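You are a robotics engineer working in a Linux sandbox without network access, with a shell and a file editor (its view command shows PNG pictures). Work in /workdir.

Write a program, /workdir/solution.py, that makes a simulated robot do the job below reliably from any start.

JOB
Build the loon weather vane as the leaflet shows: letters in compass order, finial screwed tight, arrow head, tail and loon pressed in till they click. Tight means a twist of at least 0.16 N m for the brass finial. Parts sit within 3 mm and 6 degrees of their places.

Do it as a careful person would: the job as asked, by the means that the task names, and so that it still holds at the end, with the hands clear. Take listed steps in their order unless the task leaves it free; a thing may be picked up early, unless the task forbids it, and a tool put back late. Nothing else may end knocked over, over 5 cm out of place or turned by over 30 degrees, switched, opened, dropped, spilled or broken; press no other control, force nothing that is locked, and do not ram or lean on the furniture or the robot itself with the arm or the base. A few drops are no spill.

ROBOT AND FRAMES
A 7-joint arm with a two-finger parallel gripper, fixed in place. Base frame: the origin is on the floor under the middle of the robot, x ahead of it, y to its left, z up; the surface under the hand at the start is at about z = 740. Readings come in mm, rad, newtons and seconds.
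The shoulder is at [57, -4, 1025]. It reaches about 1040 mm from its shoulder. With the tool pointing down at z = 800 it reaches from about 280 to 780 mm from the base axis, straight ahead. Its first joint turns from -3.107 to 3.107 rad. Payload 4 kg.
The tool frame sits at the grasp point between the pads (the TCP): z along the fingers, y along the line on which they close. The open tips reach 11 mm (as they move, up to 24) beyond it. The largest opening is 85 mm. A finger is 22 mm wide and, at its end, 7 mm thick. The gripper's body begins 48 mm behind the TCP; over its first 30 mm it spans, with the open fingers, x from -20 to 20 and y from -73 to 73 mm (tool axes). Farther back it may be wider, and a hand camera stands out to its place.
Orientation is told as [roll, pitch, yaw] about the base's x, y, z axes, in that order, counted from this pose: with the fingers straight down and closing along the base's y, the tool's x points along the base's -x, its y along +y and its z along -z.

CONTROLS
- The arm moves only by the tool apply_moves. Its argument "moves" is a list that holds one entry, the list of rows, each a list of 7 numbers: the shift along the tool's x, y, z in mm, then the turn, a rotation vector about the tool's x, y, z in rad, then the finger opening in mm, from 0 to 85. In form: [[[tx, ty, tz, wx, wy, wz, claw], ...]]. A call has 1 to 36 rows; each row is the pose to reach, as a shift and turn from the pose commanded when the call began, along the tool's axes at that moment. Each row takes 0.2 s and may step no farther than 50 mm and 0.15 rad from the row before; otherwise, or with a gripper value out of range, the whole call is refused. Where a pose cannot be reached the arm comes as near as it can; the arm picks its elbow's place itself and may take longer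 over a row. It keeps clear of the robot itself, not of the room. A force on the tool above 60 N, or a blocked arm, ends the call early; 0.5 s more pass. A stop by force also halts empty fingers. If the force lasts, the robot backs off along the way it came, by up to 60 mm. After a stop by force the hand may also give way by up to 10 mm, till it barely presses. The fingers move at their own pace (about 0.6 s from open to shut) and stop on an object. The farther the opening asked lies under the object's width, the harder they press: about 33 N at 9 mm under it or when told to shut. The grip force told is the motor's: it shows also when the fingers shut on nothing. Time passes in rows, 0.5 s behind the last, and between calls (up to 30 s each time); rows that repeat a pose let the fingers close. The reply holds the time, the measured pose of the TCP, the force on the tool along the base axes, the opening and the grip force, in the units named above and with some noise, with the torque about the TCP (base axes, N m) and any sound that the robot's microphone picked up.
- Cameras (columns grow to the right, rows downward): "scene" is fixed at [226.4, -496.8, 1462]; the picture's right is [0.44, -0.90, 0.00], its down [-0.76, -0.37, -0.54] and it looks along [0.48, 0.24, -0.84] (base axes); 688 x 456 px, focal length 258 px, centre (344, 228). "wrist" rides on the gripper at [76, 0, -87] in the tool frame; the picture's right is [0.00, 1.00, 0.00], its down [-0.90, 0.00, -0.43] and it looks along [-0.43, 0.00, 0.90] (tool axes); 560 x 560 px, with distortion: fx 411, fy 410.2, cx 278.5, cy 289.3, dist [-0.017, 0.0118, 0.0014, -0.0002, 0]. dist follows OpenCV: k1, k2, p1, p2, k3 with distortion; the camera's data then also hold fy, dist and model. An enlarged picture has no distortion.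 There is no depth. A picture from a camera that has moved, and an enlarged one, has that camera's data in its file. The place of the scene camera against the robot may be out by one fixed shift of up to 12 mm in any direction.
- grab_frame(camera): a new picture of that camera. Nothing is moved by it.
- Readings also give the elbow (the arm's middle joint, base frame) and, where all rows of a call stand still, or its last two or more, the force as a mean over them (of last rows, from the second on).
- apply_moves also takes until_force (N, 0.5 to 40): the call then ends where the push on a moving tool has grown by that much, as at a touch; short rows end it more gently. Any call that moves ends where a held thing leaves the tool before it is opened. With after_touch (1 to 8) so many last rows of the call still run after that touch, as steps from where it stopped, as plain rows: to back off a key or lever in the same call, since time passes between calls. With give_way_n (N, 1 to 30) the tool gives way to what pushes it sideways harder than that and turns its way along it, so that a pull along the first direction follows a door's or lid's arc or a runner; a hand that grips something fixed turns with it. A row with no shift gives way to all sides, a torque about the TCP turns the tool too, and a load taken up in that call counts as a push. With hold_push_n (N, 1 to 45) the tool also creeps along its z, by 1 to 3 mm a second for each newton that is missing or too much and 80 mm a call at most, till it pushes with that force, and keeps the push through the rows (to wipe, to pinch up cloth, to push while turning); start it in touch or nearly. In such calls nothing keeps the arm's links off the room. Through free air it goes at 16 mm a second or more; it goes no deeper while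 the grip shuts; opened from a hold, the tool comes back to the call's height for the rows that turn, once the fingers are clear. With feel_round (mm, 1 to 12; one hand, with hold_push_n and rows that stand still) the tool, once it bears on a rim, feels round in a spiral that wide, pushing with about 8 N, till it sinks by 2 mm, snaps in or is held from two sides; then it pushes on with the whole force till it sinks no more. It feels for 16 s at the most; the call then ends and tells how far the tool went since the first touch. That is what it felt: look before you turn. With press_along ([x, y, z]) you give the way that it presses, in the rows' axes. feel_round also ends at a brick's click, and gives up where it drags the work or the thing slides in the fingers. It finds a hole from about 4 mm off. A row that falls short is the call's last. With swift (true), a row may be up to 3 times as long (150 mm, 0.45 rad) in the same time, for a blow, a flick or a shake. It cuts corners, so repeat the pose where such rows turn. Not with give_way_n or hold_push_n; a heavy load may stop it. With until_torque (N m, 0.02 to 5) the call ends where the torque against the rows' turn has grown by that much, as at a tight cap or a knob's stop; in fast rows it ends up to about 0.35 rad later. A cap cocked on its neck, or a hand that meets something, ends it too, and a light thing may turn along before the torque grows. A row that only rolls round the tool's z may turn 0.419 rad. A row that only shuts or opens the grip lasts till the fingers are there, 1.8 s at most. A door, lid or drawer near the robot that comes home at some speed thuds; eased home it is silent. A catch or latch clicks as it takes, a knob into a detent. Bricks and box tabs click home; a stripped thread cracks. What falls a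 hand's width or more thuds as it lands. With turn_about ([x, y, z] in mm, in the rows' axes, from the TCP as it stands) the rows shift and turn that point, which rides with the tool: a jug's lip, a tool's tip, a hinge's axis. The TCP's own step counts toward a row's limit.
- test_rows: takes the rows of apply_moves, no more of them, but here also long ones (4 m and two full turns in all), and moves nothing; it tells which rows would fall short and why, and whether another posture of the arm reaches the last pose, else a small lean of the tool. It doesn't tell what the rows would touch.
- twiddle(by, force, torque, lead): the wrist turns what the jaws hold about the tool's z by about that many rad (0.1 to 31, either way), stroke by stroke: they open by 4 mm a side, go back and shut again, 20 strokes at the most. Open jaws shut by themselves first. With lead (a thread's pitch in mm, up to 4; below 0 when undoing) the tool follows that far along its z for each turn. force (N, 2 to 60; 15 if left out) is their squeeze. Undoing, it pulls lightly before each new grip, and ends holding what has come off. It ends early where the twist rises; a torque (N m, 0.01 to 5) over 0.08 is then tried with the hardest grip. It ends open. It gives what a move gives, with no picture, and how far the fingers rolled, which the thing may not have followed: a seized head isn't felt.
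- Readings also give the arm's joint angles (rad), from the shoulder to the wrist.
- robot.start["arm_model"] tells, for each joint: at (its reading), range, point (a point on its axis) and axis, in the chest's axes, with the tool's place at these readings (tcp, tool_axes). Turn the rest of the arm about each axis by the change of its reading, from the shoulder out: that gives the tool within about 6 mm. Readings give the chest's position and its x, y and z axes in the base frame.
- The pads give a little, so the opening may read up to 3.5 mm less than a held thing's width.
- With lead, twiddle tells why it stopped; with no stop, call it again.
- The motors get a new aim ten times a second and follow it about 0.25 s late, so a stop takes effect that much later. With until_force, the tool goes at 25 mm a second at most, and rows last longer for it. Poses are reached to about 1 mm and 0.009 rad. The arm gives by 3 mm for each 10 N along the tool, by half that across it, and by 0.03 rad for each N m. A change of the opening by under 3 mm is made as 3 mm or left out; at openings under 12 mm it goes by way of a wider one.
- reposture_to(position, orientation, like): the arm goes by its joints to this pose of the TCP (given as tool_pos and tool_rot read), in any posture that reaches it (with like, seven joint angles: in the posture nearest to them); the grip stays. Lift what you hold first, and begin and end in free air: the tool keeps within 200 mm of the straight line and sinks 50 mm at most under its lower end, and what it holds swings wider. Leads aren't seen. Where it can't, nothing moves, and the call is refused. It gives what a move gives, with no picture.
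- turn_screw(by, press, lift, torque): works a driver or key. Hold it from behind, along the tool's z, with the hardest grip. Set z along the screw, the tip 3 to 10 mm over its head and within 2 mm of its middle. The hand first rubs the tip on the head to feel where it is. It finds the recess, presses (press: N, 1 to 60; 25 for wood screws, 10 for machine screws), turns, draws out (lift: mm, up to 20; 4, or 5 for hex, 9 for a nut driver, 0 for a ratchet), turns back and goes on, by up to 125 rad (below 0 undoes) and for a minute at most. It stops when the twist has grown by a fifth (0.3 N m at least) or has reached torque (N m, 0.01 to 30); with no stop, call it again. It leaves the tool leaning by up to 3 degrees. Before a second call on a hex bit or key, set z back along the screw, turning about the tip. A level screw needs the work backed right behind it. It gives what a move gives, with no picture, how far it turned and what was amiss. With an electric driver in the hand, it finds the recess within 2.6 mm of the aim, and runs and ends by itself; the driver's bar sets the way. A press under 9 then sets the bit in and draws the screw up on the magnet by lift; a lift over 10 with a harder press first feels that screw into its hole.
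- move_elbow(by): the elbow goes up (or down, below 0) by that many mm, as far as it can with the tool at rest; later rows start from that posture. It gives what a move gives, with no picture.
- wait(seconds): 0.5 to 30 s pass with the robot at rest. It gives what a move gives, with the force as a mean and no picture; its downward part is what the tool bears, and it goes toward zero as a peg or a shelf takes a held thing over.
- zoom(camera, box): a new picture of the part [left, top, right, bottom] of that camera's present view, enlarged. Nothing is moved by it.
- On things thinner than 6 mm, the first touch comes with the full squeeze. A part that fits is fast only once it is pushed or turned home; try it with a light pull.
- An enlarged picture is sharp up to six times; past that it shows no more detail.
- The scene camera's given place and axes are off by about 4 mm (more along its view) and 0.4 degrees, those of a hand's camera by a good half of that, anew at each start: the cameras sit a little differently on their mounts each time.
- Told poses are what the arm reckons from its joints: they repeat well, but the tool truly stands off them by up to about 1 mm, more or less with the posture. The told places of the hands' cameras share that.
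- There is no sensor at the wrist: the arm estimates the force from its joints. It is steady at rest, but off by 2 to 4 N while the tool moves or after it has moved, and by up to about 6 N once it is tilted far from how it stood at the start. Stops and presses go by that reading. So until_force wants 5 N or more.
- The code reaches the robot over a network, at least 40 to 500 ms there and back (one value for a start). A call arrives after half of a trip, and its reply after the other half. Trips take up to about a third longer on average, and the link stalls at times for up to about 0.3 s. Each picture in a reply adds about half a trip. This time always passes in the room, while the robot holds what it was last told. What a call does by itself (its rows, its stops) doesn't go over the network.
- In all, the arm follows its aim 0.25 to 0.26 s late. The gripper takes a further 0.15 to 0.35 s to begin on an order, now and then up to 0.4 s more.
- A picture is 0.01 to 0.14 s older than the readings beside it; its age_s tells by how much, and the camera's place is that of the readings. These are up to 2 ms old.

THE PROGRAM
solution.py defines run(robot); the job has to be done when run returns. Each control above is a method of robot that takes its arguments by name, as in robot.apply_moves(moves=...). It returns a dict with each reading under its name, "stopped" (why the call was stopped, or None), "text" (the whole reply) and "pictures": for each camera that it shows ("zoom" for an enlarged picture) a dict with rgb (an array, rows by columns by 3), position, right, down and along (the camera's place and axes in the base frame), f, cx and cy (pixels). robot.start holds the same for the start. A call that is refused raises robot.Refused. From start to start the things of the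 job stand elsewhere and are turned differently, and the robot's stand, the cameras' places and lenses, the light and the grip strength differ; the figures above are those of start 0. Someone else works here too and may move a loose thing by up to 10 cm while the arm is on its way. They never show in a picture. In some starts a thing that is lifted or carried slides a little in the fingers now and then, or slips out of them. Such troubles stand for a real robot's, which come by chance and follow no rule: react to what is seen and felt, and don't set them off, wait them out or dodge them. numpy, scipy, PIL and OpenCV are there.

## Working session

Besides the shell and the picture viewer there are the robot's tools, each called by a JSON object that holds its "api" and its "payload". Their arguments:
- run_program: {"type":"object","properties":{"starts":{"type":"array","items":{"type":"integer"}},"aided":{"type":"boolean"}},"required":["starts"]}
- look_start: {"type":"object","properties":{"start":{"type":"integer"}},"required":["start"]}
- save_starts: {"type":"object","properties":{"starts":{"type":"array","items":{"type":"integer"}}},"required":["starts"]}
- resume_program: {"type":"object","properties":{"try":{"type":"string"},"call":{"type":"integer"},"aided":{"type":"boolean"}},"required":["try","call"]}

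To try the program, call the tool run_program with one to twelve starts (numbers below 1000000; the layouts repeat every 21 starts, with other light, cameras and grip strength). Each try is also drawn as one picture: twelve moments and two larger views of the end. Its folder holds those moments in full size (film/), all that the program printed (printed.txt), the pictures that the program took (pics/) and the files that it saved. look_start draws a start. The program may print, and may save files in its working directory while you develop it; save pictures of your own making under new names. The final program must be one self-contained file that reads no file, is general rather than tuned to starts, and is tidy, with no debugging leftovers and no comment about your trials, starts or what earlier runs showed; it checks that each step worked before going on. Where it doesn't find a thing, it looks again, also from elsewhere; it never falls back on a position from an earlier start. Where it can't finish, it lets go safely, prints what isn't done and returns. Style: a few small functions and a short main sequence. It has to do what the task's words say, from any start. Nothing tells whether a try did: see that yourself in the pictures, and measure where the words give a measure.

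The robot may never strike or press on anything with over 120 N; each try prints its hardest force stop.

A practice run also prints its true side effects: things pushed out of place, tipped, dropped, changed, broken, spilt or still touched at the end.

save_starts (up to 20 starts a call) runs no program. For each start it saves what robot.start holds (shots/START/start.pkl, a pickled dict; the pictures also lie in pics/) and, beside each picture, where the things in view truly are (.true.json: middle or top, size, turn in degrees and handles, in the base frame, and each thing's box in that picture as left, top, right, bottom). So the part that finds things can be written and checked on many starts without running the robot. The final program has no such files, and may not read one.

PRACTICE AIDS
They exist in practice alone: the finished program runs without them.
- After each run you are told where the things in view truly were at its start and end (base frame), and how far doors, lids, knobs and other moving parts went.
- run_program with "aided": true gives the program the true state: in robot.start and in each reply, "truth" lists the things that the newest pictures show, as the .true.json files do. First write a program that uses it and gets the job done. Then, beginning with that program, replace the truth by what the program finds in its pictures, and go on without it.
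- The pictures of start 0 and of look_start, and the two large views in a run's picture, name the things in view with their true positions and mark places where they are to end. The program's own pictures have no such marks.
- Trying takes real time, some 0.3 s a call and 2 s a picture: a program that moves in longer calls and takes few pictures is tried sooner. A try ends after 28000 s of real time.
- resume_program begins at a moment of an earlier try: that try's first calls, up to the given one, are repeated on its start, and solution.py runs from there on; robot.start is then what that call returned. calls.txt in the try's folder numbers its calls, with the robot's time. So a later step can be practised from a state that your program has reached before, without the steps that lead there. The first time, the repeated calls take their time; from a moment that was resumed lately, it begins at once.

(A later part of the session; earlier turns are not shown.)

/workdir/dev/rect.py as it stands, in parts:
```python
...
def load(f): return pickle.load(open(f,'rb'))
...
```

{"api": "run_program", "payload": {"starts": [1,2,3,4,5,6,7,8,9,10,11,12], "aided": true}}

```text
start 1: the program ran to its end; ended at 23 s after 43 calls; force stops 0; side effects: none; picture: runs/013_start1/film.png
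truly, at the start (base frame, mm): weather vane mast middle [600.0, 229.0, 858.0], turned -78.0 degrees; large copper ball middle [752.0, 313.0, 765.0], turned 86.0 degrees; compass cross middle [680.0, 522.0, 750.0], turned -23.0 degrees; north letter middle [456.0, 409.0, 780.0], turned -93.0 degrees; east letter middle [463.0, 549.0, 780.0], turned -93.0 degrees; south letter middle [452.0, 339.0, 780.0], turned -93.0 degrees; west letter middle [459.0, 479.0, 781.0], turned -93.0 degrees; small copper ball middle [446.0, 131.0, 758.0], turned 43.0 degrees; long brass sleeve middle [490.0, 76.0, 761.0], turned -117.0 degrees; arrow shaft middle [739.0, -110.0, 754.0], turned -59.0 degrees; white bearing ring middle [453.0, -81.0, 744.0], turned 87.0 degrees; brass finial middle [494.0, 625.0, 754.0], turned -69.0 degrees; arrow head middle [600.0, -174.0, 777.0], turned -87.0 degrees; loon figure middle [593.0, -62.0, 804.0], turned -87.0 degrees; arrow tail middle [586.0, 52.0, 776.0], turned -87.0 degrees; letter holder middle [457.0, 444.0, 752.0], turned -93.0 degrees
truly, at the end (base frame, mm): weather vane mast middle [600.0, 229.0, 858.0], turned -78.0 degrees; large copper ball middle [752.0, 313.0, 765.0], turned 86.0 degrees; compass cross middle [680.0, 522.0, 750.0], turned -23.0 degrees; north letter middle [456.0, 409.0, 780.0], turned -93.0 degrees; east letter middle [463.0, 549.0, 780.0], turned -93.0 degrees; south letter middle [452.0, 339.0, 780.0], turned -93.0 degrees; west letter middle [459.0, 479.0, 781.0], turned -93.0 degrees; small copper ball middle [446.0, 131.0, 758.0], turned 43.0 degrees; long brass sleeve middle [490.0, 76.0, 761.0], turned -117.0 degrees; arrow shaft middle [739.0, -110.0, 754.0], turned -59.0 degrees; white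 bearing ring middle [453.0, -81.0, 744.0], turned 87.0 degrees; arrow head middle [600.0, -174.0, 777.0], turned -87.0 degrees; loon figure middle [593.0, -62.0, 804.0], turned -87.0 degrees; arrow tail middle [586.0, 52.0, 776.0], turned -87.0 degrees

start 2: the program ran to its end; ended at 26 s after 44 calls; force stops 0; side effects: none; picture: runs/013_start2/film.png
truly, at the start (base frame, mm): weather vane mast middle [492.0, 305.0, 858.0], turned 98.0 degrees; large copper ball middle [326.0, 175.0, 765.0], turned 170.0 degrees; compass cross middle [604.0, 656.0, 750.0], turned 32.0 degrees; north letter middle [335.0, 475.0, 780.0], turned -90.0 degrees; east letter middle [335.0, 615.0, 780.0], turned -90.0 degrees; south letter middle [335.0, 405.0, 780.0], turned -90.0 degrees; west letter middle [335.0, 545.0, 781.0], turned -90.0 degrees; small copper ball middle [279.0, 19.0, 758.0], turned 119.0 degrees; long brass sleeve middle [335.0, -12.0, 761.0], turned -80.0 degrees; arrow shaft middle [590.0, 5.0, 754.0], turned 68.0 degrees; white bearing ring middle [358.0, 107.0, 744.0], turned -171.0 degrees; brass finial middle [271.0, 411.0, 754.0], turned 60.0 degrees; arrow head middle [468.0, -66.0, 777.0], turned -82.0 degrees; loon figure middle [452.0, 45.0, 804.0], turned -82.0 degrees; arrow tail middle [436.0, 158.0, 776.0], turned -82.0 degrees; letter holder middle [335.0, 510.0, 752.0], turned -90.0 degrees
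truly, at the end (base frame, mm): weather vane mast middle [492.0, 305.0, 858.0], turned 98.0 degrees; large copper ball middle [326.0, 175.0, 765.0], turned 170.0 degrees; compass cross middle [604.0, 656.0, 750.0], turned 32.0 degrees; north letter middle [335.0, 475.0, 780.0], turned -90.0 degrees; east letter middle [335.0, 615.0, 780.0], turned -90.0 degrees; south letter middle [335.0, 405.0, 780.0], turned -90.0 degrees; west letter middle [335.0, 545.0, 781.0], turned -90.0 degrees; small copper ball middle [279.0, 19.0, 758.0], turned 119.0 degrees; long brass sleeve middle [335.0, -12.0, 761.0], turned -80.0 degrees; arrow shaft middle [590.0, 5.0, 754.0], turned 68.0 degrees; white bearing ring middle [358.0, 107.0, 744.0], turned -171.0 degrees; brass finial middle [271.0, 411.0, 754.0], turned 60.0 degrees; arrow head middle [468.0, -66.0, 777.0], turned -82.0 degrees; loon figure middle [452.0, 45.0, 804.0], turned -82.0 degrees; arrow tail middle [436.0, 158.0, 776.0], turned -82.0 degrees

start 3: the program ran to its end; ended at 31 s after 44 calls; force stops 0; side effects: none; picture: runs/013_start3/film.png
truly, at the start (base frame, mm): weather vane mast middle [583.0, 379.0, 858.0], turned -142.0 degrees; large copper ball middle [391.0, 202.0, 765.0], turned -66.0 degrees; compass cross middle [594.0, 688.0, 750.0], turned 13.0 degrees; north letter middle [354.0, 480.0, 780.0], turned -83.0 degrees; east letter middle [338.0, 619.0, 780.0], turned -83.0 degrees; south letter middle [363.0, 410.0, 780.0], turned -83.0 degrees; west letter middle [346.0, 549.0, 781.0], turned -83.0 degrees; small copper ball middle [590.0, 219.0, 758.0], turned 0.0 degrees; long brass sleeve middle [420.0, 56.0, 761.0], turned 71.0 degrees; arrow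 shaft middle [620.0, -38.0, 754.0], turned 76.0 degrees; white bearing ring middle [381.0, -63.0, 744.0], turned -128.0 degrees; brass finial middle [325.0, 727.0, 754.0], turned -21.0 degrees; arrow head middle [474.0, -40.0, 777.0], turned -99.0 degrees; loon figure middle [491.0, 70.0, 804.0], turned -99.0 degrees; arrow tail middle [509.0, 183.0, 776.0], turned -99.0 degrees; ornament holder middle [492.0, 76.0, 763.0], turned -99.0 degrees
truly, at the end (base frame, mm): weather vane mast middle [583.0, 379.0, 858.0], turned -142.0 degrees; large copper ball middle [391.0, 202.0, 765.0], turned -66.0 degrees; compass cross middle [594.0, 688.0, 750.0], turned 13.0 degrees; north letter middle [354.0, 480.0, 780.0], turned -83.0 degrees; east letter middle [338.0, 619.0, 780.0], turned -83.0 degrees; south letter middle [363.0, 410.0, 780.0], turned -83.0 degrees; west letter middle [346.0, 549.0, 781.0], turned -83.0 degrees; small copper ball middle [590.0, 219.0, 758.0], turned 0.0 degrees; arrow shaft middle [620.0, -38.0, 754.0], turned 76.0 degrees; brass finial middle [325.0, 727.0, 754.0], turned -21.0 degrees; arrow head middle [474.0, -40.0, 777.0], turned -99.0 degrees; loon figure middle [491.0, 70.0, 804.0], turned -99.0 degrees; arrow tail middle [509.0, 183.0, 776.0], turned -99.0 degrees

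start 4: the program ran to its end; ended at 34 s after 44 calls; force stops 0; side effects: none; picture: runs/013_start4/film.png
truly, at the start (base frame, mm): weather vane mast middle [543.0, 340.0, 858.0], turned 175.0 degrees; large copper ball middle [373.0, 319.0, 765.0], turned -155.0 degrees; compass cross middle [550.0, 567.0, 750.0], turned -176.0 degrees; north letter middle [334.0, 539.0, 780.0], turned -92.0 degrees; east letter middle [339.0, 679.0, 780.0], turned -92.0 degrees; south letter middle [331.0, 469.0, 780.0], turned -92.0 degrees; west letter middle [336.0, 609.0, 781.0], turned -92.0 degrees; small copper ball middle [312.0, 35.0, 758.0], turned 28.0 degrees; long brass sleeve middle [665.0, 324.0, 761.0], turned 7.0 degrees; arrow shaft middle [692.0, 36.0, 754.0], turned 38.0 degrees; white bearing ring middle [575.0, 201.0, 744.0], turned 162.0 degrees; brass finial middle [405.0, 851.0, 754.0], turned 33.0 degrees; arrow head middle [478.0, -92.0, 777.0], turned -87.0 degrees; loon figure middle [473.0, 19.0, 804.0], turned -87.0 degrees; arrow tail middle [467.0, 133.0, 776.0], turned -87.0 degrees; ornament holder middle [472.0, 25.0, 763.0], turned -87.0 degrees
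truly, at the end (base frame, mm): weather vane mast middle [543.0, 340.0, 858.0], turned 175.0 degrees; large copper ball middle [373.0, 319.0, 765.0], turned -155.0 degrees; compass cross middle [550.0, 567.0, 750.0], turned -176.0 degrees; north letter middle [334.0, 539.0, 780.0], turned -92.0 degrees; east letter middle [339.0, 679.0, 780.0], turned -92.0 degrees; south letter middle [331.0, 469.0, 780.0], turned -92.0 degrees; west letter middle [336.0, 609.0, 781.0], turned -92.0 degrees; small copper ball middle [312.0, 35.0, 758.0], turned 28.0 degrees; long brass sleeve middle [665.0, 324.0, 761.0], turned 7.0 degrees; arrow shaft middle [692.0, 36.0, 754.0], turned 38.0 degrees; white bearing ring middle [575.0, 201.0, 744.0], turned 162.0 degrees; brass finial middle [405.0, 851.0, 754.0], turned 33.0 degrees; arrow head middle [478.0, -92.0, 777.0], turned -87.0 degrees; loon figure middle [473.0, 19.0, 804.0], turned -87.0 degrees; arrow tail middle [467.0, 133.0, 776.0], turned -87.0 degrees

start 5: the program crashed; ended at 23 s after 35 calls; force stops 0; side effects: none; picture: runs/013_start5/film.png
truly, at the start (base frame, mm): weather vane mast middle [642.0, -297.0, 858.0], turned 49.0 degrees; large copper ball middle [238.0, -382.0, 765.0], turned -23.0 degrees; compass cross middle [824.0, -65.0, 750.0], turned -93.0 degrees; north letter middle [643.0, 29.0, 780.0], turned -135.0 degrees; east letter middle [742.0, 128.0, 780.0], turned -135.0 degrees; south letter middle [594.0, -21.0, 780.0], turned -135.0 degrees; west letter middle [693.0, 78.0, 781.0], turned -135.0 degrees; small copper ball middle [559.0, -103.0, 758.0], turned -175.0 degrees; long brass sleeve middle [512.0, -562.0, 761.0], turned 6.0 degrees; arrow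 shaft middle [456.0, -519.0, 754.0], turned 49.0 degrees; white bearing ring middle [255.0, -558.0, 744.0], turned 40.0 degrees; brass finial middle [725.0, 212.0, 754.0], turned 117.0 degrees; arrow head middle [322.0, -504.0, 777.0], turned -120.0 degrees; loon figure middle [378.0, -407.0, 804.0], turned -120.0 degrees; arrow tail middle [435.0, -308.0, 776.0], turned -120.0 degrees; letter holder middle [668.0, 53.0, 752.0], turned -135.0 degrees
truly, at the end (base frame, mm): weather vane mast middle [642.0, -297.0, 858.0], turned 49.0 degrees; large copper ball middle [238.0, -382.0, 765.0], turned -23.0 degrees; compass cross middle [824.0, -65.0, 750.0], turned -93.0 degrees; north letter middle [643.0, 29.0, 780.0], turned -135.0 degrees; east letter middle [742.0, 128.0, 780.0], turned -135.0 degrees; south letter middle [594.0, -21.0, 780.0], turned -135.0 degrees; west letter middle [693.0, 78.0, 781.0], turned -135.0 degrees; small copper ball middle [559.0, -103.0, 758.0], turned -175.0 degrees; long brass sleeve middle [512.0, -562.0, 761.0], turned 6.0 degrees; arrow shaft middle [456.0, -519.0, 754.0], turned 49.0 degrees; white bearing ring middle [255.0, -558.0, 744.0], turned 40.0 degrees; brass finial middle [725.0, 212.0, 754.0], turned 117.0 degrees; arrow head middle [322.0, -504.0, 777.0], turned -120.0 degrees; loon figure middle [378.0, -407.0, 804.0], turned -120.0 degrees; arrow tail middle [435.0, -308.0, 776.0], turned -120.0 degrees
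Traceback (most recent call last):
  File "solution.py", line 938, in run
    arm.follow(sweep(arm.tool,goal)); arm.straighten(goal)
                                      ~~~~~~~~~~~~~~^^^^^^
  File "solution.py", line 677, in straighten
    self.reading = self.robot.reposture_to(position=goal[:3, 3].tolist(), orientation=angles.tolist(),
                   ~~~~~~~~~~~~~~~~~~~~~~~^^^^^^^^^^^^^^^^^^^^^^^^^^^^^^^^^^^^^^^^^^^^^^^^^^^^^^^^^^^^
  File "solution.py", line 890, in call
    r=f(**kw); s._note(r); s._n+=1
Refused: it found no way there; nothing moved

start 6: the program ran to its end; ended at 20 s after 43 calls; force stops 0; side effects: none; picture: runs/013_start6/film.png
truly, at the start (base frame, mm): weather vane mast middle [657.0, -330.0, 858.0], turned -132.0 degrees; large copper ball middle [532.0, -254.0, 765.0], turned 62.0 degrees; compass cross middle [888.0, -147.0, 750.0], turned 65.0 degrees; north letter middle [631.0, -111.0, 780.0], turned -125.0 degrees; east letter middle [712.0, 3.0, 780.0], turned -125.0 degrees; south letter middle [591.0, -168.0, 780.0], turned -125.0 degrees; west letter middle [671.0, -54.0, 781.0], turned -125.0 degrees; small copper ball middle [680.0, -536.0, 758.0], turned -130.0 degrees; long brass sleeve middle [527.0, -401.0, 761.0], turned 22.0 degrees; arrow shaft middle [257.0, -599.0, 754.0], turned -136.0 degrees; white bearing ring middle [304.0, -440.0, 744.0], turned -15.0 degrees; brass finial middle [868.0, 94.0, 754.0], turned -85.0 degrees; arrow head middle [340.0, -604.0, 777.0], turned -157.0 degrees; loon figure middle [443.0, -560.0, 804.0], turned -157.0 degrees; arrow tail middle [548.0, -515.0, 776.0], turned -157.0 degrees; ornament holder middle [448.0, -557.0, 763.0], turned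 -157.0 degrees
truly, at the end (base frame, mm): weather vane mast middle [657.0, -330.0, 858.0], turned -132.0 degrees; large copper ball middle [532.0, -254.0, 765.0], turned 62.0 degrees; compass cross middle [888.0, -147.0, 750.0], turned 65.0 degrees; north letter middle [631.0, -111.0, 780.0], turned -125.0 degrees; east letter middle [712.0, 3.0, 780.0], turned -125.0 degrees; south letter middle [591.0, -168.0, 780.0], turned -125.0 degrees; west letter middle [671.0, -54.0, 781.0], turned -125.0 degrees; small copper ball middle [680.0, -536.0, 758.0], turned -130.0 degrees; long brass sleeve middle [527.0, -401.0, 761.0], turned 22.0 degrees; arrow shaft middle [257.0, -599.0, 754.0], turned -136.0 degrees; white bearing ring middle [304.0, -440.0, 744.0], turned -15.0 degrees; brass finial middle [868.0, 94.0, 754.0], turned -85.0 degrees; arrow head middle [340.0, -604.0, 777.0], turned -157.0 degrees; loon figure middle [443.0, -560.0, 804.0], turned -157.0 degrees; arrow tail middle [548.0, -515.0, 776.0], turned -157.0 degrees

start 7: the program ran to its end; ended at 42 s after 44 calls; force stops 0; side effects: none; picture: runs/013_start7/film.png
truly, at the start (base frame, mm): weather vane mast middle [448.0, 528.0, 858.0], turned -12.0 degrees; large copper ball middle [651.0, 456.0, 765.0], turned -155.0 degrees; compass cross middle [249.0, 820.0, 750.0], turned -161.0 degrees; north letter middle [219.0, 492.0, 780.0], turned -46.0 degrees; east letter middle [122.0, 593.0, 780.0], turned -46.0 degrees; south letter middle [268.0, 442.0, 780.0], turned -46.0 degrees; west letter middle [170.0, 543.0, 781.0], turned -46.0 degrees; small copper ball middle [479.0, 268.0, 758.0], turned -175.0 degrees; long brass sleeve middle [460.0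, 330.0, 761.0], turned -119.0 degrees; arrow shaft middle [804.0, 309.0, 754.0], turned -105.0 degrees; white bearing ring middle [695.0, 48.0, 744.0], turned 58.0 degrees; brass finial middle [25.0, 711.0, 754.0], turned -82.0 degrees; arrow head middle [715.0, 154.0, 777.0], turned -42.0 degrees; loon figure middle [631.0, 228.0, 804.0], turned -42.0 degrees; arrow tail middle [546.0, 304.0, 776.0], turned -42.0 degrees; letter holder middle [195.0, 518.0, 752.0], turned -46.0 degrees
truly, at the end (base frame, mm): weather vane mast middle [448.0, 528.0, 858.0], turned -12.0 degrees; large copper ball middle [651.0, 456.0, 765.0], turned -155.0 degrees; compass cross middle [249.0, 820.0, 750.0], turned -161.0 degrees; north letter middle [219.0, 492.0, 780.0], turned -46.0 degrees; east letter middle [122.0, 593.0, 780.0], turned -46.0 degrees; south letter middle [268.0, 442.0, 780.0], turned -46.0 degrees; west letter middle [170.0, 543.0, 781.0], turned -46.0 degrees; small copper ball middle [479.0, 268.0, 758.0], turned -175.0 degrees; long brass sleeve middle [460.0, 330.0, 761.0], turned -119.0 degrees; arrow shaft middle [804.0, 309.0, 754.0], turned -105.0 degrees; white bearing ring middle [695.0, 48.0, 744.0], turned 58.0 degrees; brass finial middle [25.0, 711.0, 754.0], turned -82.0 degrees; arrow head middle [715.0, 154.0, 777.0], turned -42.0 degrees; loon figure middle [631.0, 228.0, 804.0], turned -42.0 degrees; arrow tail middle [546.0, 304.0, 776.0], turned -42.0 degrees

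start 8: the program ran to its end; ended at 37 s after 44 calls; force stops 0; side effects: none; picture: runs/013_start8/film.png
truly, at the start (base frame, mm): weather vane mast middle [684.0, 129.0, 858.0], turned -90.0 degrees; large copper ball middle [526.0, 171.0, 765.0], turned -68.0 degrees; compass cross middle [729.0, 394.0, 750.0], turned -44.0 degrees; north letter middle [535.0, 375.0, 780.0], turned -90.0 degrees; east letter middle [535.0, 515.0, 780.0], turned -90.0 degrees; south letter middle [535.0, 305.0, 780.0], turned -90.0 degrees; west letter middle [535.0, 445.0, 781.0], turned -90.0 degrees; small copper ball middle [914.0, -179.0, 758.0], turned 114.0 degrees; long brass sleeve middle [550.0, 52.0, 761.0], turned -89.0 degrees; arrow shaft middle [774.0, -147.0, 754.0], turned 95.0 degrees; white bearing ring middle [549.0, 94.0, 744.0], turned -174.0 degrees; brass finial middle [470.0, 515.0, 754.0], turned -9.0 degrees; arrow head middle [538.0, -246.0, 777.0], turned -107.0 degrees; loon figure middle [570.0, -139.0, 804.0], turned -107.0 degrees; arrow tail middle [604.0, -30.0, 776.0], turned -107.0 degrees; ornament holder middle [572.0, -133.0, 763.0], turned -107.0 degrees
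truly, at the end (base frame, mm): weather vane mast middle [684.0, 129.0, 858.0], turned -90.0 degrees; large copper ball middle [526.0, 171.0, 765.0], turned -68.0 degrees; compass cross middle [729.0, 394.0, 750.0], turned -44.0 degrees; north letter middle [535.0, 375.0, 780.0], turned -90.0 degrees; east letter middle [535.0, 515.0, 780.0], turned -90.0 degrees; south letter middle [535.0, 305.0, 780.0], turned -90.0 degrees; west letter middle [535.0, 445.0, 781.0], turned -90.0 degrees; small copper ball middle [914.0, -179.0, 758.0], turned 114.0 degrees; long brass sleeve middle [550.0, 52.0, 761.0], turned -89.0 degrees; arrow shaft middle [774.0, -147.0, 754.0], turned 95.0 degrees; white bearing ring middle [549.0, 94.0, 744.0], turned -174.0 degrees; brass finial middle [470.0, 515.0, 754.0], turned -9.0 degrees; arrow head middle [538.0, -246.0, 777.0], turned -107.0 degrees; loon figure middle [570.0, -139.0, 804.0], turned -107.0 degrees; arrow tail middle [604.0, -30.0, 776.0], turned -107.0 degrees

start 9: the program crashed; ended at 26 s after 26 calls; force stops 0; side effects: none; picture: runs/013_start9/film.png
truly, at the start (base frame, mm): weather vane mast middle [643.0, -234.0, 858.0], turned 39.0 degrees; large copper ball middle [528.0, -381.0, 765.0], turned 123.0 degrees; compass cross middle [894.0, -84.0, 750.0], turned 140.0 degrees; north letter middle [608.0, -7.0, 780.0], turned -135.0 degrees; east letter middle [707.0, 92.0, 780.0], turned -135.0 degrees; south letter middle [559.0, -56.0, 780.0], turned -135.0 degrees; west letter middle [658.0, 43.0, 781.0], turned -135.0 degrees; small copper ball middle [497.0, -187.0, 758.0], turned -136.0 degrees; long brass sleeve middle [451.0, -506.0, 761.0], turned -31.0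 degrees; arrow shaft middle [329.0, -522.0, 754.0], turned 36.0 degrees; white bearing ring middle [424.0, -169.0, 744.0], turned 20.0 degrees; brass finial middle [619.0, 86.0, 754.0], turned -107.0 degrees; arrow head middle [279.0, -438.0, 777.0], turned -138.0 degrees; loon figure middle [361.0, -363.0, 804.0], turned -138.0 degrees; arrow tail middle [446.0, -286.0, 776.0], turned -138.0 degrees; letter holder middle [633.0, 18.0, 752.0], turned -135.0 degrees
truly, at the end (base frame, mm): weather vane mast middle [643.0, -234.0, 858.0], turned 39.0 degrees; large copper ball middle [528.0, -381.0, 765.0], turned 123.0 degrees; compass cross middle [894.0, -84.0, 750.0], turned 140.0 degrees; north letter middle [608.0, -7.0, 780.0], turned -135.0 degrees; east letter middle [707.0, 92.0, 780.0], turned -135.0 degrees; south letter middle [559.0, -56.0, 780.0], turned -135.0 degrees; west letter middle [658.0, 43.0, 781.0], turned -135.0 degrees; small copper ball middle [497.0, -187.0, 758.0], turned -136.0 degrees; long brass sleeve middle [451.0, -506.0, 761.0], turned -31.0 degrees; arrow shaft middle [329.0, -522.0, 754.0], turned 36.0 degrees; white bearing ring middle [424.0, -169.0, 744.0], turned 20.0 degrees; brass finial middle [619.0, 86.0, 754.0], turned -107.0 degrees; arrow head middle [279.0, -438.0, 777.0], turned -138.0 degrees; loon figure middle [361.0, -363.0, 804.0], turned -138.0 degrees; arrow tail middle [446.0, -286.0, 776.0], turned -138.0 degrees
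Traceback (most recent call last):
  File "solution.py", line 938, in run
    arm.follow(sweep(arm.tool,goal)); arm.straighten(goal)
                                      ~~~~~~~~~~~~~~^^^^^^
  File "solution.py", line 677, in straighten
    self.reading = self.robot.reposture_to(position=goal[:3, 3].tolist(), orientation=angles.tolist(),
                   ~~~~~~~~~~~~~~~~~~~~~~~^^^^^^^^^^^^^^^^^^^^^^^^^^^^^^^^^^^^^^^^^^^^^^^^^^^^^^^^^^^^
  File "solution.py", line 890, in call
    r=f(**kw); s._note(r); s._n+=1
Refused: it found no way there; nothing moved

start 10: the program crashed; ended at 15 s after 6 calls; force stops 0; side effects: none; picture: runs/013_start10/film.png
truly, at the start (base frame, mm): weather vane mast middle [668.0, -127.0, 858.0], turned 63.0 degrees; large copper ball middle [515.0, 10.0, 765.0], turned 102.0 degrees; compass cross middle [868.0, 32.0, 750.0], turned 141.0 degrees; north letter middle [714.0, 170.0, 780.0], turned -135.0 degrees; east letter middle [813.0, 269.0, 780.0], turned -135.0 degrees; south letter middle [665.0, 120.0, 780.0], turned -135.0 degrees; west letter middle [764.0, 220.0, 781.0], turned -135.0 degrees; small copper ball middle [447.0, -198.0, 758.0], turned -3.0 degrees; long brass sleeve middle [460.0, -91.0, 761.0], turned 9.0 degrees; arrow shaft middle [499.0, -461.0, 754.0], turned 41.0 degrees; white bearing ring middle [321.0, -245.0, 744.0], turned 28.0 degrees; brass finial middle [703.0, 250.0, 754.0], turned 161.0 degrees; arrow head middle [352.0, -384.0, 777.0], turned -135.0 degrees; loon figure middle [431.0, -305.0, 804.0], turned -135.0 degrees; arrow tail middle [512.0, -224.0, 776.0], turned -135.0 degrees; ornament holder middle [435.0, -300.0, 763.0], turned -135.0 degrees
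truly, at the end (base frame, mm): weather vane mast middle [668.0, -127.0, 858.0], turned 63.0 degrees; large copper ball middle [515.0, 10.0, 765.0], turned 102.0 degrees; compass cross middle [868.0, 32.0, 750.0], turned 141.0 degrees; north letter middle [714.0, 170.0, 780.0], turned -135.0 degrees; east letter middle [813.0, 269.0, 780.0], turned -135.0 degrees; south letter middle [665.0, 120.0, 780.0], turned -135.0 degrees; west letter middle [764.0, 220.0, 781.0], turned -135.0 degrees; small copper ball middle [447.0, -198.0, 758.0], turned -3.0 degrees; long brass sleeve middle [460.0, -91.0, 761.0], turned 9.0 degrees; arrow shaft middle [499.0, -461.0, 754.0], turned 41.0 degrees; white bearing ring middle [321.0, -245.0, 744.0], turned 28.0 degrees; brass finial middle [703.0, 250.0, 754.0], turned 161.0 degrees; arrow head middle [352.0, -384.0, 777.0], turned -135.0 degrees; loon figure middle [431.0, -305.0, 804.0], turned -135.0 degrees; arrow tail middle [512.0, -224.0, 776.0], turned -135.0 degrees
Traceback (most recent call last):
  File "solution.py", line 938, in run
    arm.follow(sweep(arm.tool,goal)); arm.straighten(goal)
                                      ~~~~~~~~~~~~~~^^^^^^
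  File "solution.py", line 677, in straighten
    self.reading = self.robot.reposture_to(position=goal[:3, 3].tolist(), orientation=angles.tolist(),
                   ~~~~~~~~~~~~~~~~~~~~~~~^^^^^^^^^^^^^^^^^^^^^^^^^^^^^^^^^^^^^^^^^^^^^^^^^^^^^^^^^^^^
  File "solution.py", line 890, in call
    r=f(**kw); s._note(r); s._n+=1
Refused: it found no way there; nothing moved

start 11: the program ran to its end; ended at 31 s after 44 calls; force stops 0; side effects: none; picture: runs/013_start11/film.png
truly, at the start (base frame, mm): weather vane mast middle [559.0, 277.0, 858.0], turned -93.0 degrees; large copper ball middle [422.0, 154.0, 765.0], turned -52.0 degrees; compass cross middle [559.0, 516.0, 750.0], turned 177.0 degrees; north letter middle [344.0, 512.0, 780.0], turned -94.0 degrees; east letter middle [355.0, 651.0, 780.0], turned -94.0 degrees; south letter middle [339.0, 442.0, 780.0], turned -94.0 degrees; west letter middle [350.0, 581.0, 781.0], turned -94.0 degrees; small copper ball middle [448.0, 38.0, 758.0], turned -91.0 degrees; long brass sleeve middle [631.0, -52.0, 761.0], turned -116.0 degrees; arrow shaft middle [764.0, -95.0, 754.0], turned 59.0 degrees; white bearing ring middle [600.0, -5.0, 744.0], turned 93.0 degrees; brass finial middle [627.0, 748.0, 754.0], turned -49.0 degrees; arrow head middle [507.0, -127.0, 777.0], turned -93.0 degrees; loon figure middle [512.0, -15.0, 804.0], turned -93.0 degrees; arrow tail middle [517.0, 99.0, 776.0], turned -93.0 degrees; letter holder middle [347.0, 546.0, 752.0], turned -94.0 degrees
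truly, at the end (base frame, mm): weather vane mast middle [559.0, 277.0, 858.0], turned -93.0 degrees; large copper ball middle [422.0, 154.0, 765.0], turned -52.0 degrees; compass cross middle [559.0, 516.0, 750.0], turned 177.0 degrees; north letter middle [344.0, 512.0, 780.0], turned -94.0 degrees; east letter middle [355.0, 651.0, 780.0], turned -94.0 degrees; south letter middle [339.0, 442.0, 780.0], turned -94.0 degrees; west letter middle [350.0, 581.0, 781.0], turned -94.0 degrees; small copper ball middle [448.0, 38.0, 758.0], turned -91.0 degrees; long brass sleeve middle [631.0, -52.0, 761.0], turned -116.0 degrees; arrow shaft middle [764.0, -95.0, 754.0], turned 59.0 degrees; white bearing ring middle [600.0, -5.0, 744.0], turned 93.0 degrees; brass finial middle [627.0, 748.0, 754.0], turned -49.0 degrees; arrow head middle [507.0, -127.0, 777.0], turned -93.0 degrees; loon figure middle [512.0, -15.0, 804.0], turned -93.0 degrees; arrow tail middle [517.0, 99.0, 776.0], turned -93.0 degrees

start 12: the program crashed; ended at 14 s after 25 calls; force stops 0; side effects: none; picture: runs/013_start12/film.png
truly, at the start (base frame, mm): weather vane mast middle [427.0, -421.0, 858.0], turned -46.0 degrees; large copper ball middle [365.0, -265.0, 765.0], turned -49.0 degrees; compass cross middle [694.0, -245.0, 750.0], turned -107.0 degrees; north letter middle [487.0, -171.0, 780.0], turned -130.0 degrees; east letter middle [577.0, -64.0, 780.0], turned -130.0 degrees; south letter middle [442.0, -225.0, 780.0], turned -130.0 degrees; west letter middle [532.0, -117.0, 781.0], turned -130.0 degrees; small copper ball middle [287.0, -369.0, 758.0], turned -94.0 degrees; long brass sleeve middle [533.0, -532.0, 761.0], turned -97.0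 degrees; arrow shaft middle [304.0, -735.0, 754.0], turned -131.0 degrees; white bearing ring middle [206.0, -480.0, 744.0], turned 118.0 degrees; brass finial middle [841.0, -89.0, 754.0], turned 62.0 degrees; arrow head middle [131.0, -700.0, 777.0], turned -146.0 degrees; loon figure middle [223.0, -637.0, 804.0], turned -146.0 degrees; arrow tail middle [318.0, -573.0, 776.0], turned -146.0 degrees
truly, at the end (base frame, mm): weather vane mast middle [427.0, -421.0, 858.0], turned -46.0 degrees; large copper ball middle [365.0, -265.0, 765.0], turned -49.0 degrees; compass cross middle [694.0, -245.0, 750.0], turned -107.0 degrees; north letter middle [487.0, -171.0, 780.0], turned -130.0 degrees; east letter middle [577.0, -64.0, 780.0], turned -130.0 degrees; south letter middle [442.0, -225.0, 780.0], turned -130.0 degrees; west letter middle [532.0, -117.0, 781.0], turned -130.0 degrees; small copper ball middle [287.0, -369.0, 758.0], turned -94.0 degrees; long brass sleeve middle [533.0, -532.0, 761.0], turned -97.0 degrees; arrow shaft middle [304.0, -735.0, 754.0], turned -131.0 degrees; brass finial middle [841.0, -89.0, 754.0], turned 62.0 degrees; arrow head middle [131.0, -700.0, 777.0], turned -146.0 degrees; loon figure middle [223.0, -637.0, 804.0], turned -146.0 degrees; arrow tail middle [318.0, -573.0, 776.0], turned -146.0 degrees
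Traceback (most recent call last):
  File "solution.py", line 938, in run
    arm.follow(sweep(arm.tool,goal)); arm.straighten(goal)
                                      ~~~~~~~~~~~~~~^^^^^^
  File "solution.py", line 677, in straighten
    self.reading = self.robot.reposture_to(position=goal[:3, 3].tolist(), orientation=angles.tolist(),
                   ~~~~~~~~~~~~~~~~~~~~~~~^^^^^^^^^^^^^^^^^^^^^^^^^^^^^^^^^^^^^^^^^^^^^^^^^^^^^^^^^^^^
  File "solution.py", line 890, in call
    r=f(**kw); s._note(r); s._n+=1
Refused: it found no way there; nothing moved
```

{"api": "run_program", "payload": {"starts": [13,14,15,16,17,18,19], "aided": true}}

```text
start 13: the program ran to its end; ended at 23 s after 44 calls; force stops 0; side effects: none; picture: runs/014_start13/film.png
truly, at the start (base frame, mm): weather vane mast middle [679.0, -135.0, 858.0], turned -86.0 degrees; large copper ball middle [555.0, -310.0, 765.0], turned -71.0 degrees; compass cross middle [646.0, 118.0, 750.0], turned -35.0 degrees; north letter middle [447.0, 66.0, 780.0], turned -91.0 degrees; east letter middle [449.0, 206.0, 780.0], turned -91.0 degrees; south letter middle [447.0, -4.0, 780.0], turned -91.0 degrees; west letter middle [448.0, 136.0, 781.0], turned -91.0 degrees; small copper ball middle [448.0, -244.0, 758.0], turned 59.0 degrees; long brass sleeve middle [741.0, -314.0, 761.0], turned 132.0 degrees; arrow shaft middle [500.0, -515.0, 754.0], turned -104.0 degrees; brass finial middle [653.0, 396.0, 754.0], turned -37.0 degrees; arrow head middle [628.0, -512.0, 777.0], turned -93.0 degrees; loon figure middle [633.0, -400.0, 804.0], turned -93.0 degrees; arrow tail middle [638.0, -286.0, 776.0], turned -93.0 degrees; letter holder middle [448.0, 101.0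, 752.0], turned -91.0 degrees
truly, at the end (base frame, mm): weather vane mast middle [679.0, -135.0, 858.0], turned -86.0 degrees; large copper ball middle [555.0, -310.0, 765.0], turned -71.0 degrees; compass cross middle [646.0, 118.0, 750.0], turned -35.0 degrees; north letter middle [447.0, 66.0, 780.0], turned -91.0 degrees; east letter middle [449.0, 206.0, 780.0], turned -91.0 degrees; south letter middle [447.0, -4.0, 780.0], turned -91.0 degrees; west letter middle [448.0, 136.0, 781.0], turned -91.0 degrees; small copper ball middle [448.0, -244.0, 758.0], turned 59.0 degrees; long brass sleeve middle [741.0, -314.0, 761.0], turned 132.0 degrees; arrow shaft middle [500.0, -515.0, 754.0], turned -104.0 degrees; white bearing ring middle [768.0, -469.0, 744.0], turned 77.0 degrees; brass finial middle [653.0, 396.0, 754.0], turned -37.0 degrees; arrow head middle [628.0, -512.0, 777.0], turned -93.0 degrees; loon figure middle [633.0, -400.0, 804.0], turned -93.0 degrees; arrow tail middle [638.0, -286.0, 776.0], turned -93.0 degrees

start 14: the program ran to its end; ended at 32 s after 43 calls; force stops 0; side effects: none; picture: runs/014_start14/film.png
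truly, at the start (base frame, mm): weather vane mast middle [665.0, 298.0, 858.0], turned 92.0 degrees; large copper ball middle [450.0, 24.0, 765.0], turned 31.0 degrees; compass cross middle [712.0, 671.0, 750.0], turned -115.0 degrees; north letter middle [508.0, 503.0, 780.0], turned -93.0 degrees; east letter middle [517.0, 643.0, 780.0], turned -93.0 degrees; south letter middle [504.0, 433.0, 780.0], turned -93.0 degrees; west letter middle [513.0, 573.0, 781.0], turned -93.0 degrees; small copper ball middle [630.0, -172.0, 758.0], turned 164.0 degrees; long brass sleeve middle [650.0, -79.0, 761.0], turned 7.0 degrees; arrow shaft middle [755.0, -44.0, 754.0], turned -95.0 degrees; white bearing ring middle [586.0, 145.0, 744.0], turned 47.0 degrees; brass finial middle [477.0, 362.0, 754.0], turned 176.0 degrees; arrow head middle [531.0, -176.0, 777.0], turned -95.0 degrees; loon figure middle [541.0, -64.0, 804.0], turned -95.0 degrees; arrow tail middle [550.0, 50.0, 776.0], turned -95.0 degrees; ornament holder middle [541.0, -58.0, 763.0], turned -95.0 degrees
truly, at the end (base frame, mm): weather vane mast middle [665.0, 298.0, 858.0], turned 92.0 degrees; large copper ball middle [450.0, 24.0, 765.0], turned 31.0 degrees; compass cross middle [712.0, 671.0, 750.0], turned -115.0 degrees; north letter middle [508.0, 503.0, 780.0], turned -93.0 degrees; east letter middle [517.0, 643.0, 780.0], turned -93.0 degrees; south letter middle [504.0, 433.0, 780.0], turned -93.0 degrees; west letter middle [513.0, 573.0, 781.0], turned -93.0 degrees; small copper ball middle [630.0, -172.0, 758.0], turned 164.0 degrees; long brass sleeve middle [650.0, -79.0, 761.0], turned 7.0 degrees; arrow shaft middle [755.0, -44.0, 754.0], turned -95.0 degrees; white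 bearing ring middle [586.0, 145.0, 744.0], turned 47.0 degrees; brass finial middle [477.0, 362.0, 754.0], turned 176.0 degrees; arrow head middle [531.0, -176.0, 777.0], turned -95.0 degrees; loon figure middle [541.0, -64.0, 804.0], turned -95.0 degrees; arrow tail middle [550.0, 50.0, 776.0], turned -95.0 degrees

start 15: the program ran to its end; ended at 45 s after 43 calls; force stops 0; side effects: none; picture: runs/014_start15/film.png
truly, at the start (base frame, mm): weather vane mast middle [632.0, 298.0, 858.0], turned 99.0 degrees; large copper ball middle [400.0, 191.0, 765.0], turned -172.0 degrees; compass cross middle [601.0, 591.0, 750.0], turned 169.0 degrees; north letter middle [422.0, 526.0, 780.0], turned -89.0 degrees; east letter middle [420.0, 666.0, 780.0], turned -89.0 degrees; south letter middle [423.0, 456.0, 780.0], turned -89.0 degrees; west letter middle [421.0, 596.0, 781.0], turned -89.0 degrees; small copper ball middle [480.0, 323.0, 758.0], turned 132.0 degrees; long brass sleeve middle [408.0, 248.0, 761.0], turned 7.0 degrees; arrow shaft middle [679.0, 9.0, 754.0], turned 165.0 degrees; white bearing ring middle [544.0, -125.0, 744.0], turned -134.0 degrees; brass finial middle [419.0, 802.0, 754.0], turned 5.0 degrees; arrow head middle [473.0, -45.0, 777.0], turned -93.0 degrees; loon figure middle [480.0, 67.0, 804.0], turned -93.0 degrees; arrow tail middle [486.0, 181.0, 776.0], turned -93.0 degrees; letter holder middle [421.0, 561.0, 752.0], turned -89.0 degrees
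truly, at the end (base frame, mm): weather vane mast middle [632.0, 298.0, 858.0], turned 99.0 degrees; large copper ball middle [400.0, 191.0, 765.0], turned -172.0 degrees; compass cross middle [601.0, 591.0, 750.0], turned 169.0 degrees; north letter middle [422.0, 526.0, 780.0], turned -89.0 degrees; east letter middle [420.0, 666.0, 780.0], turned -89.0 degrees; south letter middle [423.0, 456.0, 780.0], turned -89.0 degrees; west letter middle [421.0, 596.0, 781.0], turned -89.0 degrees; small copper ball middle [480.0, 323.0, 758.0], turned 132.0 degrees; long brass sleeve middle [408.0, 248.0, 761.0], turned 7.0 degrees; arrow shaft middle [679.0, 9.0, 754.0], turned 165.0 degrees; white bearing ring middle [544.0, -125.0, 744.0], turned -134.0 degrees; brass finial middle [419.0, 802.0, 754.0], turned 5.0 degrees; arrow head middle [473.0, -45.0, 777.0], turned -93.0 degrees; loon figure middle [480.0, 67.0, 804.0], turned -93.0 degrees; arrow tail middle [486.0, 181.0, 776.0], turned -93.0 degrees

start 16: the program crashed; ended at 7 s after 5 calls; force stops 0; side effects: none; picture: runs/014_start16/film.png
truly, at the start (base frame, mm): weather vane mast middle [611.0, -356.0, 858.0], turned -43.0 degrees; large copper ball middle [447.0, -490.0, 765.0], turned -23.0 degrees; compass cross middle [765.0, -170.0, 750.0], turned -135.0 degrees; north letter middle [559.0, -55.0, 780.0], turned -122.0 degrees; east letter middle [634.0, 63.0, 780.0], turned -122.0 degrees; south letter middle [522.0, -115.0, 780.0], turned -122.0 degrees; west letter middle [596.0, 4.0, 781.0], turned -122.0 degrees; small copper ball middle [343.0, -342.0, 758.0], turned -31.0 degrees; long brass sleeve middle [276.0, -646.0, 761.0], turned -142.0 degrees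; arrow shaft middle [415.0, -637.0, 754.0], turned 45.0 degrees; white bearing ring middle [434.0, -190.0, 744.0], turned 1.0 degrees; brass finial middle [900.0, -75.0, 754.0], turned -26.0 degrees; arrow head middle [246.0, -561.0, 777.0], turned -135.0 degrees; loon figure middle [325.0, -481.0, 804.0], turned -135.0 degrees; arrow tail middle [406.0, -401.0, 776.0], turned -135.0 degrees; ornament holder middle [329.0, -477.0, 763.0], turned -135.0 degrees
truly, at the end (base frame, mm): weather vane mast middle [611.0, -356.0, 858.0], turned -43.0 degrees; large copper ball middle [447.0, -490.0, 765.0], turned -23.0 degrees; compass cross middle [765.0, -170.0, 750.0], turned -135.0 degrees; north letter middle [559.0, -55.0, 780.0], turned -122.0 degrees; east letter middle [634.0, 63.0, 780.0], turned -122.0 degrees; south letter middle [522.0, -115.0, 780.0], turned -122.0 degrees; west letter middle [596.0, 4.0, 781.0], turned -122.0 degrees; small copper ball middle [343.0, -342.0, 758.0], turned -31.0 degrees; long brass sleeve middle [276.0, -646.0, 761.0], turned -142.0 degrees; arrow shaft middle [415.0, -637.0, 754.0], turned 45.0 degrees; white bearing ring middle [434.0, -190.0, 744.0], turned 1.0 degrees; brass finial middle [900.0, -75.0, 754.0], turned -26.0 degrees; arrow head middle [246.0, -561.0, 777.0], turned -135.0 degrees; loon figure middle [325.0, -481.0, 804.0], turned -135.0 degrees; arrow tail middle [406.0, -401.0, 776.0], turned -135.0 degrees
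Traceback (most recent call last):
  File "solution.py", line 938, in run
    arm.follow(sweep(arm.tool,goal)); arm.straighten(goal)
                                      ~~~~~~~~~~~~~~^^^^^^
  File "solution.py", line 677, in straighten
    self.reading = self.robot.reposture_to(position=goal[:3, 3].tolist(), orientation=angles.tolist(),
                   ~~~~~~~~~~~~~~~~~~~~~~~^^^^^^^^^^^^^^^^^^^^^^^^^^^^^^^^^^^^^^^^^^^^^^^^^^^^^^^^^^^^
  File "solution.py", line 890, in call
    r=f(**kw); s._note(r); s._n+=1
Refused: it found no way there; nothing moved

start 17: the program ran to its end; ended at 18 s after 43 calls; force stops 0; side effects: none; picture: runs/014_start17/film.png
truly, at the start (base frame, mm): weather vane mast middle [562.0, 415.0, 858.0], turned 139.0 degrees; large copper ball middle [248.0, 427.0, 765.0], turned 76.0 degrees; compass cross middle [369.0, 575.0, 750.0], turned -130.0 degrees; north letter middle [108.0, 584.0, 780.0], turned -49.0 degrees; east letter middle [16.0, 689.0, 780.0], turned -49.0 degrees; south letter middle [154.0, 531.0, 780.0], turned -49.0 degrees; west letter middle [62.0, 636.0, 781.0], turned -49.0 degrees; small copper ball middle [314.0, 270.0, 758.0], turned 118.0 degrees; long brass sleeve middle [657.0, 125.0, 761.0], turned 106.0 degrees; arrow shaft middle [782.0, 246.0, 754.0], turned 153.0 degrees; white bearing ring middle [376.0, 293.0, 744.0], turned 130.0 degrees; brass finial middle [16.0, 506.0, 754.0], turned 22.0 degrees; arrow head middle [580.0, 220.0, 777.0], turned -40.0 degrees; loon figure middle [494.0, 292.0, 804.0], turned -40.0 degrees; arrow tail middle [407.0, 365.0, 776.0], turned -40.0 degrees; ornament holder middle [490.0, 296.0, 763.0], turned -40.0 degrees
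truly, at the end (base frame, mm): weather vane mast middle [562.0, 415.0, 858.0], turned 139.0 degrees; large copper ball middle [248.0, 427.0, 765.0], turned 76.0 degrees; compass cross middle [369.0, 575.0, 750.0], turned -130.0 degrees; north letter middle [108.0, 584.0, 780.0], turned -49.0 degrees; east letter middle [16.0, 689.0, 780.0], turned -49.0 degrees; south letter middle [154.0, 531.0, 780.0], turned -49.0 degrees; west letter middle [62.0, 636.0, 781.0], turned -49.0 degrees; small copper ball middle [314.0, 270.0, 758.0], turned 118.0 degrees; long brass sleeve middle [657.0, 125.0, 761.0], turned 106.0 degrees; arrow shaft middle [782.0, 246.0, 754.0], turned 153.0 degrees; white bearing ring middle [376.0, 293.0, 744.0], turned 130.0 degrees; brass finial middle [16.0, 506.0, 754.0], turned 22.0 degrees; arrow head middle [580.0, 220.0, 777.0], turned -40.0 degrees; loon figure middle [494.0, 292.0, 804.0], turned -40.0 degrees; arrow tail middle [407.0, 365.0, 776.0], turned -40.0 degrees

start 18: the program ran to its end; ended at 21 s after 43 calls; force stops 0; side effects: none; picture: runs/014_start18/film.png
truly, at the start (base frame, mm): weather vane mast middle [397.0, 439.0, 858.0], turned 51.0 degrees; large copper ball middle [539.0, 193.0, 765.0], turned 175.0 degrees; compass cross middle [325.0, 714.0, 750.0], turned 125.0 degrees; north letter middle [188.0, 557.0, 780.0], turned -44.0 degrees; east letter middle [88.0, 655.0, 780.0], turned -44.0 degrees; south letter middle [238.0, 508.0, 780.0], turned -44.0 degrees; west letter middle [138.0, 606.0, 781.0], turned -44.0 degrees; small copper ball middle [516.0, 607.0, 758.0], turned 92.0 degrees; long brass sleeve middle [730.0, 137.0, 761.0], turned 33.0 degrees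; arrow shaft middle [733.0, 434.0, 754.0], turned -60.0 degrees; white bearing ring middle [532.0, 287.0, 744.0], turned -92.0 degrees; brass finial middle [110.0, 551.0, 754.0], turned 152.0 degrees; arrow head middle [702.0, 242.0, 777.0], turned -61.0 degrees; loon figure middle [648.0, 340.0, 804.0], turned -61.0 degrees; arrow tail middle [593.0, 440.0, 776.0], turned -61.0 degrees; ornament holder middle [645.0, 346.0, 763.0], turned -61.0 degrees
truly, at the end (base frame, mm): weather vane mast middle [397.0, 439.0, 858.0], turned 51.0 degrees; large copper ball middle [539.0, 193.0, 765.0], turned 175.0 degrees; compass cross middle [325.0, 714.0, 750.0], turned 125.0 degrees; north letter middle [188.0, 557.0, 780.0], turned -44.0 degrees; east letter middle [88.0, 655.0, 780.0], turned -44.0 degrees; south letter middle [238.0, 508.0, 780.0], turned -44.0 degrees; west letter middle [138.0, 606.0, 781.0], turned -44.0 degrees; small copper ball middle [516.0, 607.0, 758.0], turned 92.0 degrees; long brass sleeve middle [730.0, 137.0, 761.0], turned 33.0 degrees; arrow shaft middle [733.0, 434.0, 754.0], turned -60.0 degrees; white bearing ring middle [532.0, 287.0, 744.0], turned -92.0 degrees; brass finial middle [110.0, 551.0, 754.0], turned 152.0 degrees; arrow head middle [702.0, 242.0, 777.0], turned -61.0 degrees; loon figure middle [648.0, 340.0, 804.0], turned -61.0 degrees; arrow tail middle [593.0, 440.0, 776.0], turned -61.0 degrees

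start 19: the program crashed; ended at 14 s after 15 calls; force stops 0; side effects: none; picture: runs/014_start19/film.png
truly, at the start (base frame, mm): weather vane mast middle [615.0, -344.0, 858.0], turned 28.0 degrees; large copper ball middle [352.0, -388.0, 765.0], turned -156.0 degrees; compass cross middle [770.0, -172.0, 750.0], turned -43.0 degrees; north letter middle [646.0, -58.0, 780.0], turned -133.0 degrees; east letter middle [742.0, 44.0, 780.0], turned -133.0 degrees; south letter middle [598.0, -109.0, 780.0], turned -133.0 degrees; west letter middle [694.0, -7.0, 781.0], turned -133.0 degrees; small copper ball middle [540.0, -157.0, 758.0], turned 121.0 degrees; long brass sleeve middle [273.0, -499.0, 761.0], turned -180.0 degrees; arrow shaft middle [540.0, -704.0, 754.0], turned -164.0 degrees; white bearing ring middle [221.0, -509.0, 744.0], turned -50.0 degrees; brass finial middle [893.0, 7.0, 754.0], turned 39.0 degrees; arrow head middle [244.0, -620.0, 777.0], turned -140.0 degrees; loon figure middle [329.0, -548.0, 804.0], turned -140.0 degrees; arrow tail middle [417.0, -475.0, 776.0], turned -140.0 degrees; ornament holder middle [334.0, -544.0, 763.0], turned -140.0 degrees
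truly, at the end (base frame, mm): weather vane mast middle [615.0, -344.0, 858.0], turned 28.0 degrees; large copper ball middle [352.0, -388.0, 765.0], turned -156.0 degrees; compass cross middle [770.0, -172.0, 750.0], turned -43.0 degrees; north letter middle [646.0, -58.0, 780.0], turned -133.0 degrees; east letter middle [742.0, 44.0, 780.0], turned -133.0 degrees; south letter middle [598.0, -109.0, 780.0], turned -133.0 degrees; west letter middle [694.0, -7.0, 781.0], turned -133.0 degrees; small copper ball middle [540.0, -157.0, 758.0], turned 121.0 degrees; long brass sleeve middle [273.0, -499.0, 761.0], turned -180.0 degrees; arrow shaft middle [540.0, -704.0, 754.0], turned -164.0 degrees; white bearing ring middle [221.0, -509.0, 744.0], turned -50.0 degrees; brass finial middle [893.0, 7.0, 754.0], turned 39.0 degrees; arrow head middle [244.0, -620.0, 777.0], turned -140.0 degrees; loon figure middle [329.0, -548.0, 804.0], turned -140.0 degrees; arrow tail middle [417.0, -475.0, 776.0], turned -140.0 degrees
Traceback (most recent call last):
  File "solution.py", line 938, in run
    arm.follow(sweep(arm.tool,goal)); arm.straighten(goal)
                                      ~~~~~~~~~~~~~~^^^^^^
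  File "solution.py", line 677, in straighten
    self.reading = self.robot.reposture_to(position=goal[:3, 3].tolist(), orientation=angles.tolist(),
                   ~~~~~~~~~~~~~~~~~~~~~~~^^^^^^^^^^^^^^^^^^^^^^^^^^^^^^^^^^^^^^^^^^^^^^^^^^^^^^^^^^^^
  File "solution.py", line 890, in call
    r=f(**kw); s._note(r); s._n+=1
Refused: it found no way there; nothing moved
```

```bash
cd /workdir; for r in 013_start5 013_start9 013_start10 013_start12 014_start16 014_start19; do echo $r; tail -n 3 runs/$r/log.txt | cut -c1-420 | sed 's/F=.*g=/g=/'; done; python - <<'E'
import pickle
for st in (5,9,10,12,16,19,0,7):
    s=pickle.load(open(f'/workdir/shots/{st}/start.pkl','rb')); print(st,s['joint angles'],s['elbow'],s['tool_pos'])
E
```

```text
013_start5
#5 t=14 apply_m n=6  p=[ 418.8  -87.3 1200.5] g=85.2/0.1 q=[-0.43 -0.46 -0.08  2.05 -0.2   0.66  0.21]   
#6 t=18 apply_m n=6  p=[ 275.7 -193.4 1199.9] g=85.2/0.0 q=[-0.48 -0.67  0.05  2.1   0.25  0.86 -0.28]   
#7 t=22 apply_m n=6  p=[ 166.8 -326.3 1200.1] g=85.2/0.1 q=[-0.48 -0.6   0.27  2.09  0.7   0.88 -0.73]   
013_start9
#5 t=14 apply_m n=25  p=[ 539.8   20.7 1200.2] g=85.1/0.0 q=[ 0.27 -0.22  0.18  2.02  0.21  0.34 -0.2 ]   
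#6 t=20 apply_m n=6  p=[ 421.4 -104.9 1199.9] g=85.1/0.1 q=[ 0.04 -0.46  0.17  2.05  0.29  0.66 -0.29]   
#7 t=26 apply_m n=6  p=[ 273.3 -207.  1201.2] g=85.1/0.0 q=[-0.3  -0.67  0.09  2.12  0.46  0.88 -0.51]   
013_start10
#3 t=3 apply_m n=3  p=[ 446.9    3.7 1150.3] g=85.2/0.1 q=[-0.85  0.55 -1.57  1.31  0.57  1.79  2.56]   
#4 t=7 repostu n=0  p=[ 446.9    3.3 1150.4] g=85.2/0.1 q=[-0.3   0.2  -0.4   1.32  0.08  1.64  3.06]   
#5 t=15 apply_m n=32  p=[ 215.3 -243.3 1200. ] g=85.2/0.1 q=[-1.85 -0.69 -0.15  2.08 -0.68  1.11  0.79]   
013_start12
#4 t=6 apply_m n=16  p=[ 120.4 -476.4 1199.6] g=85.2/0.1 q=[-1.33 -0.19  0.09  1.93  0.06  0.46 -0.05]   
#5 t=11 apply_m n=6  p=[ 240.2 -324.2 1199.3] g=85.2/0.1 q=[-1.47 -0.47 -0.18  2.06 -0.39  0.69  0.4 ]   
#6 t=14 apply_m n=5  p=[ 362.8 -197.3 1201.6] g=85.2/0.0 q=[-1.49 -0.56 -0.35  2.05 -0.77  0.92  0.79]   
014_start16
cal True [ 74.99  -0.2  -83.17  -0.35  -0.35   1.55]
#3 t=2 apply_m n=1  p=[ 400.4 -225.1 1149.8] g=85.1/0.1 q=[-0.22  0.23  0.5   1.28 -0.11  1.66 -2.44]   
#4 t=7 apply_m n=20  p=[ 167.3 -359.1 1200.2] g=85.1/0.0 q=[-0.39 -0.54  0.39  2.06  0.76  0.86 -0.75]   
014_start19
#3 t=3 apply_m n=2  p=[ 343.  -306.1 1150.1] g=85.2/0.1 q=[-0.81  0.25  0.02  1.24 -0.    1.66 -2.31]   
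#4 t=8 apply_m n=18  p=[ 194.9 -409.5 1199.9] g=85.2/0.1 q=[-1.15 -0.3   0.08  1.97  0.07  0.58 -0.06]   
#5 t=13 apply_m n=6  p=[ 307.8 -259.4 1199.5] g=85.2/0.1 q=[-1.48 -0.53 -0.26  2.07 -0.61  0.79  0.63]   
5 [-0.52, 0.436, -1.168, 1.518, 0.401, 1.45, 2.482] [205.1, -93.9, 1408.1] [448.6, 102.8, 1064.3]
9 [0.932, 0.574, 1.607, 1.567, -0.576, 1.595, -2.473] [209.1, 181.1, 1375.1] [459.7, -9.2, 1069.0]
10 [-0.887, 0.644, -1.532, 1.621, 0.646, 1.508, 2.459] [208.0, -199.0, 1365.1] [447.7, 3.6, 1039.6]
12 [-1.361, 0.11, 0.014, 1.546, -0.002, 1.485, -1.765] [63.9, -45.9, 1443.1] [131.6, -352.7, 1106.9]
16 [-0.218, 0.234, 0.49, 1.4, -0.108, 1.534, -2.44] [157.1, -27.9, 1433.0] [401.0, -225.4, 1112.1]
19 [-0.82, 0.25, 0.009, 1.408, 0.0, 1.484, -2.316] [127.0, -80.1, 1431.9] [343.0, -306.0, 1095.4]
0 [-0.621, 0.606, -1.449, 1.386, 0.602, 1.653, 2.398] [244.0, -144.9, 1374.1] [470.9, 70.8, 1094.6]
7 [1.642, 0.305, 0.012, 1.36, -0.003, 1.477, 1.51] [56.0, 127.0, 1425.8] [30.7, 438.3, 1086.9]
```

View /workdir/runs/013_start10/film.png

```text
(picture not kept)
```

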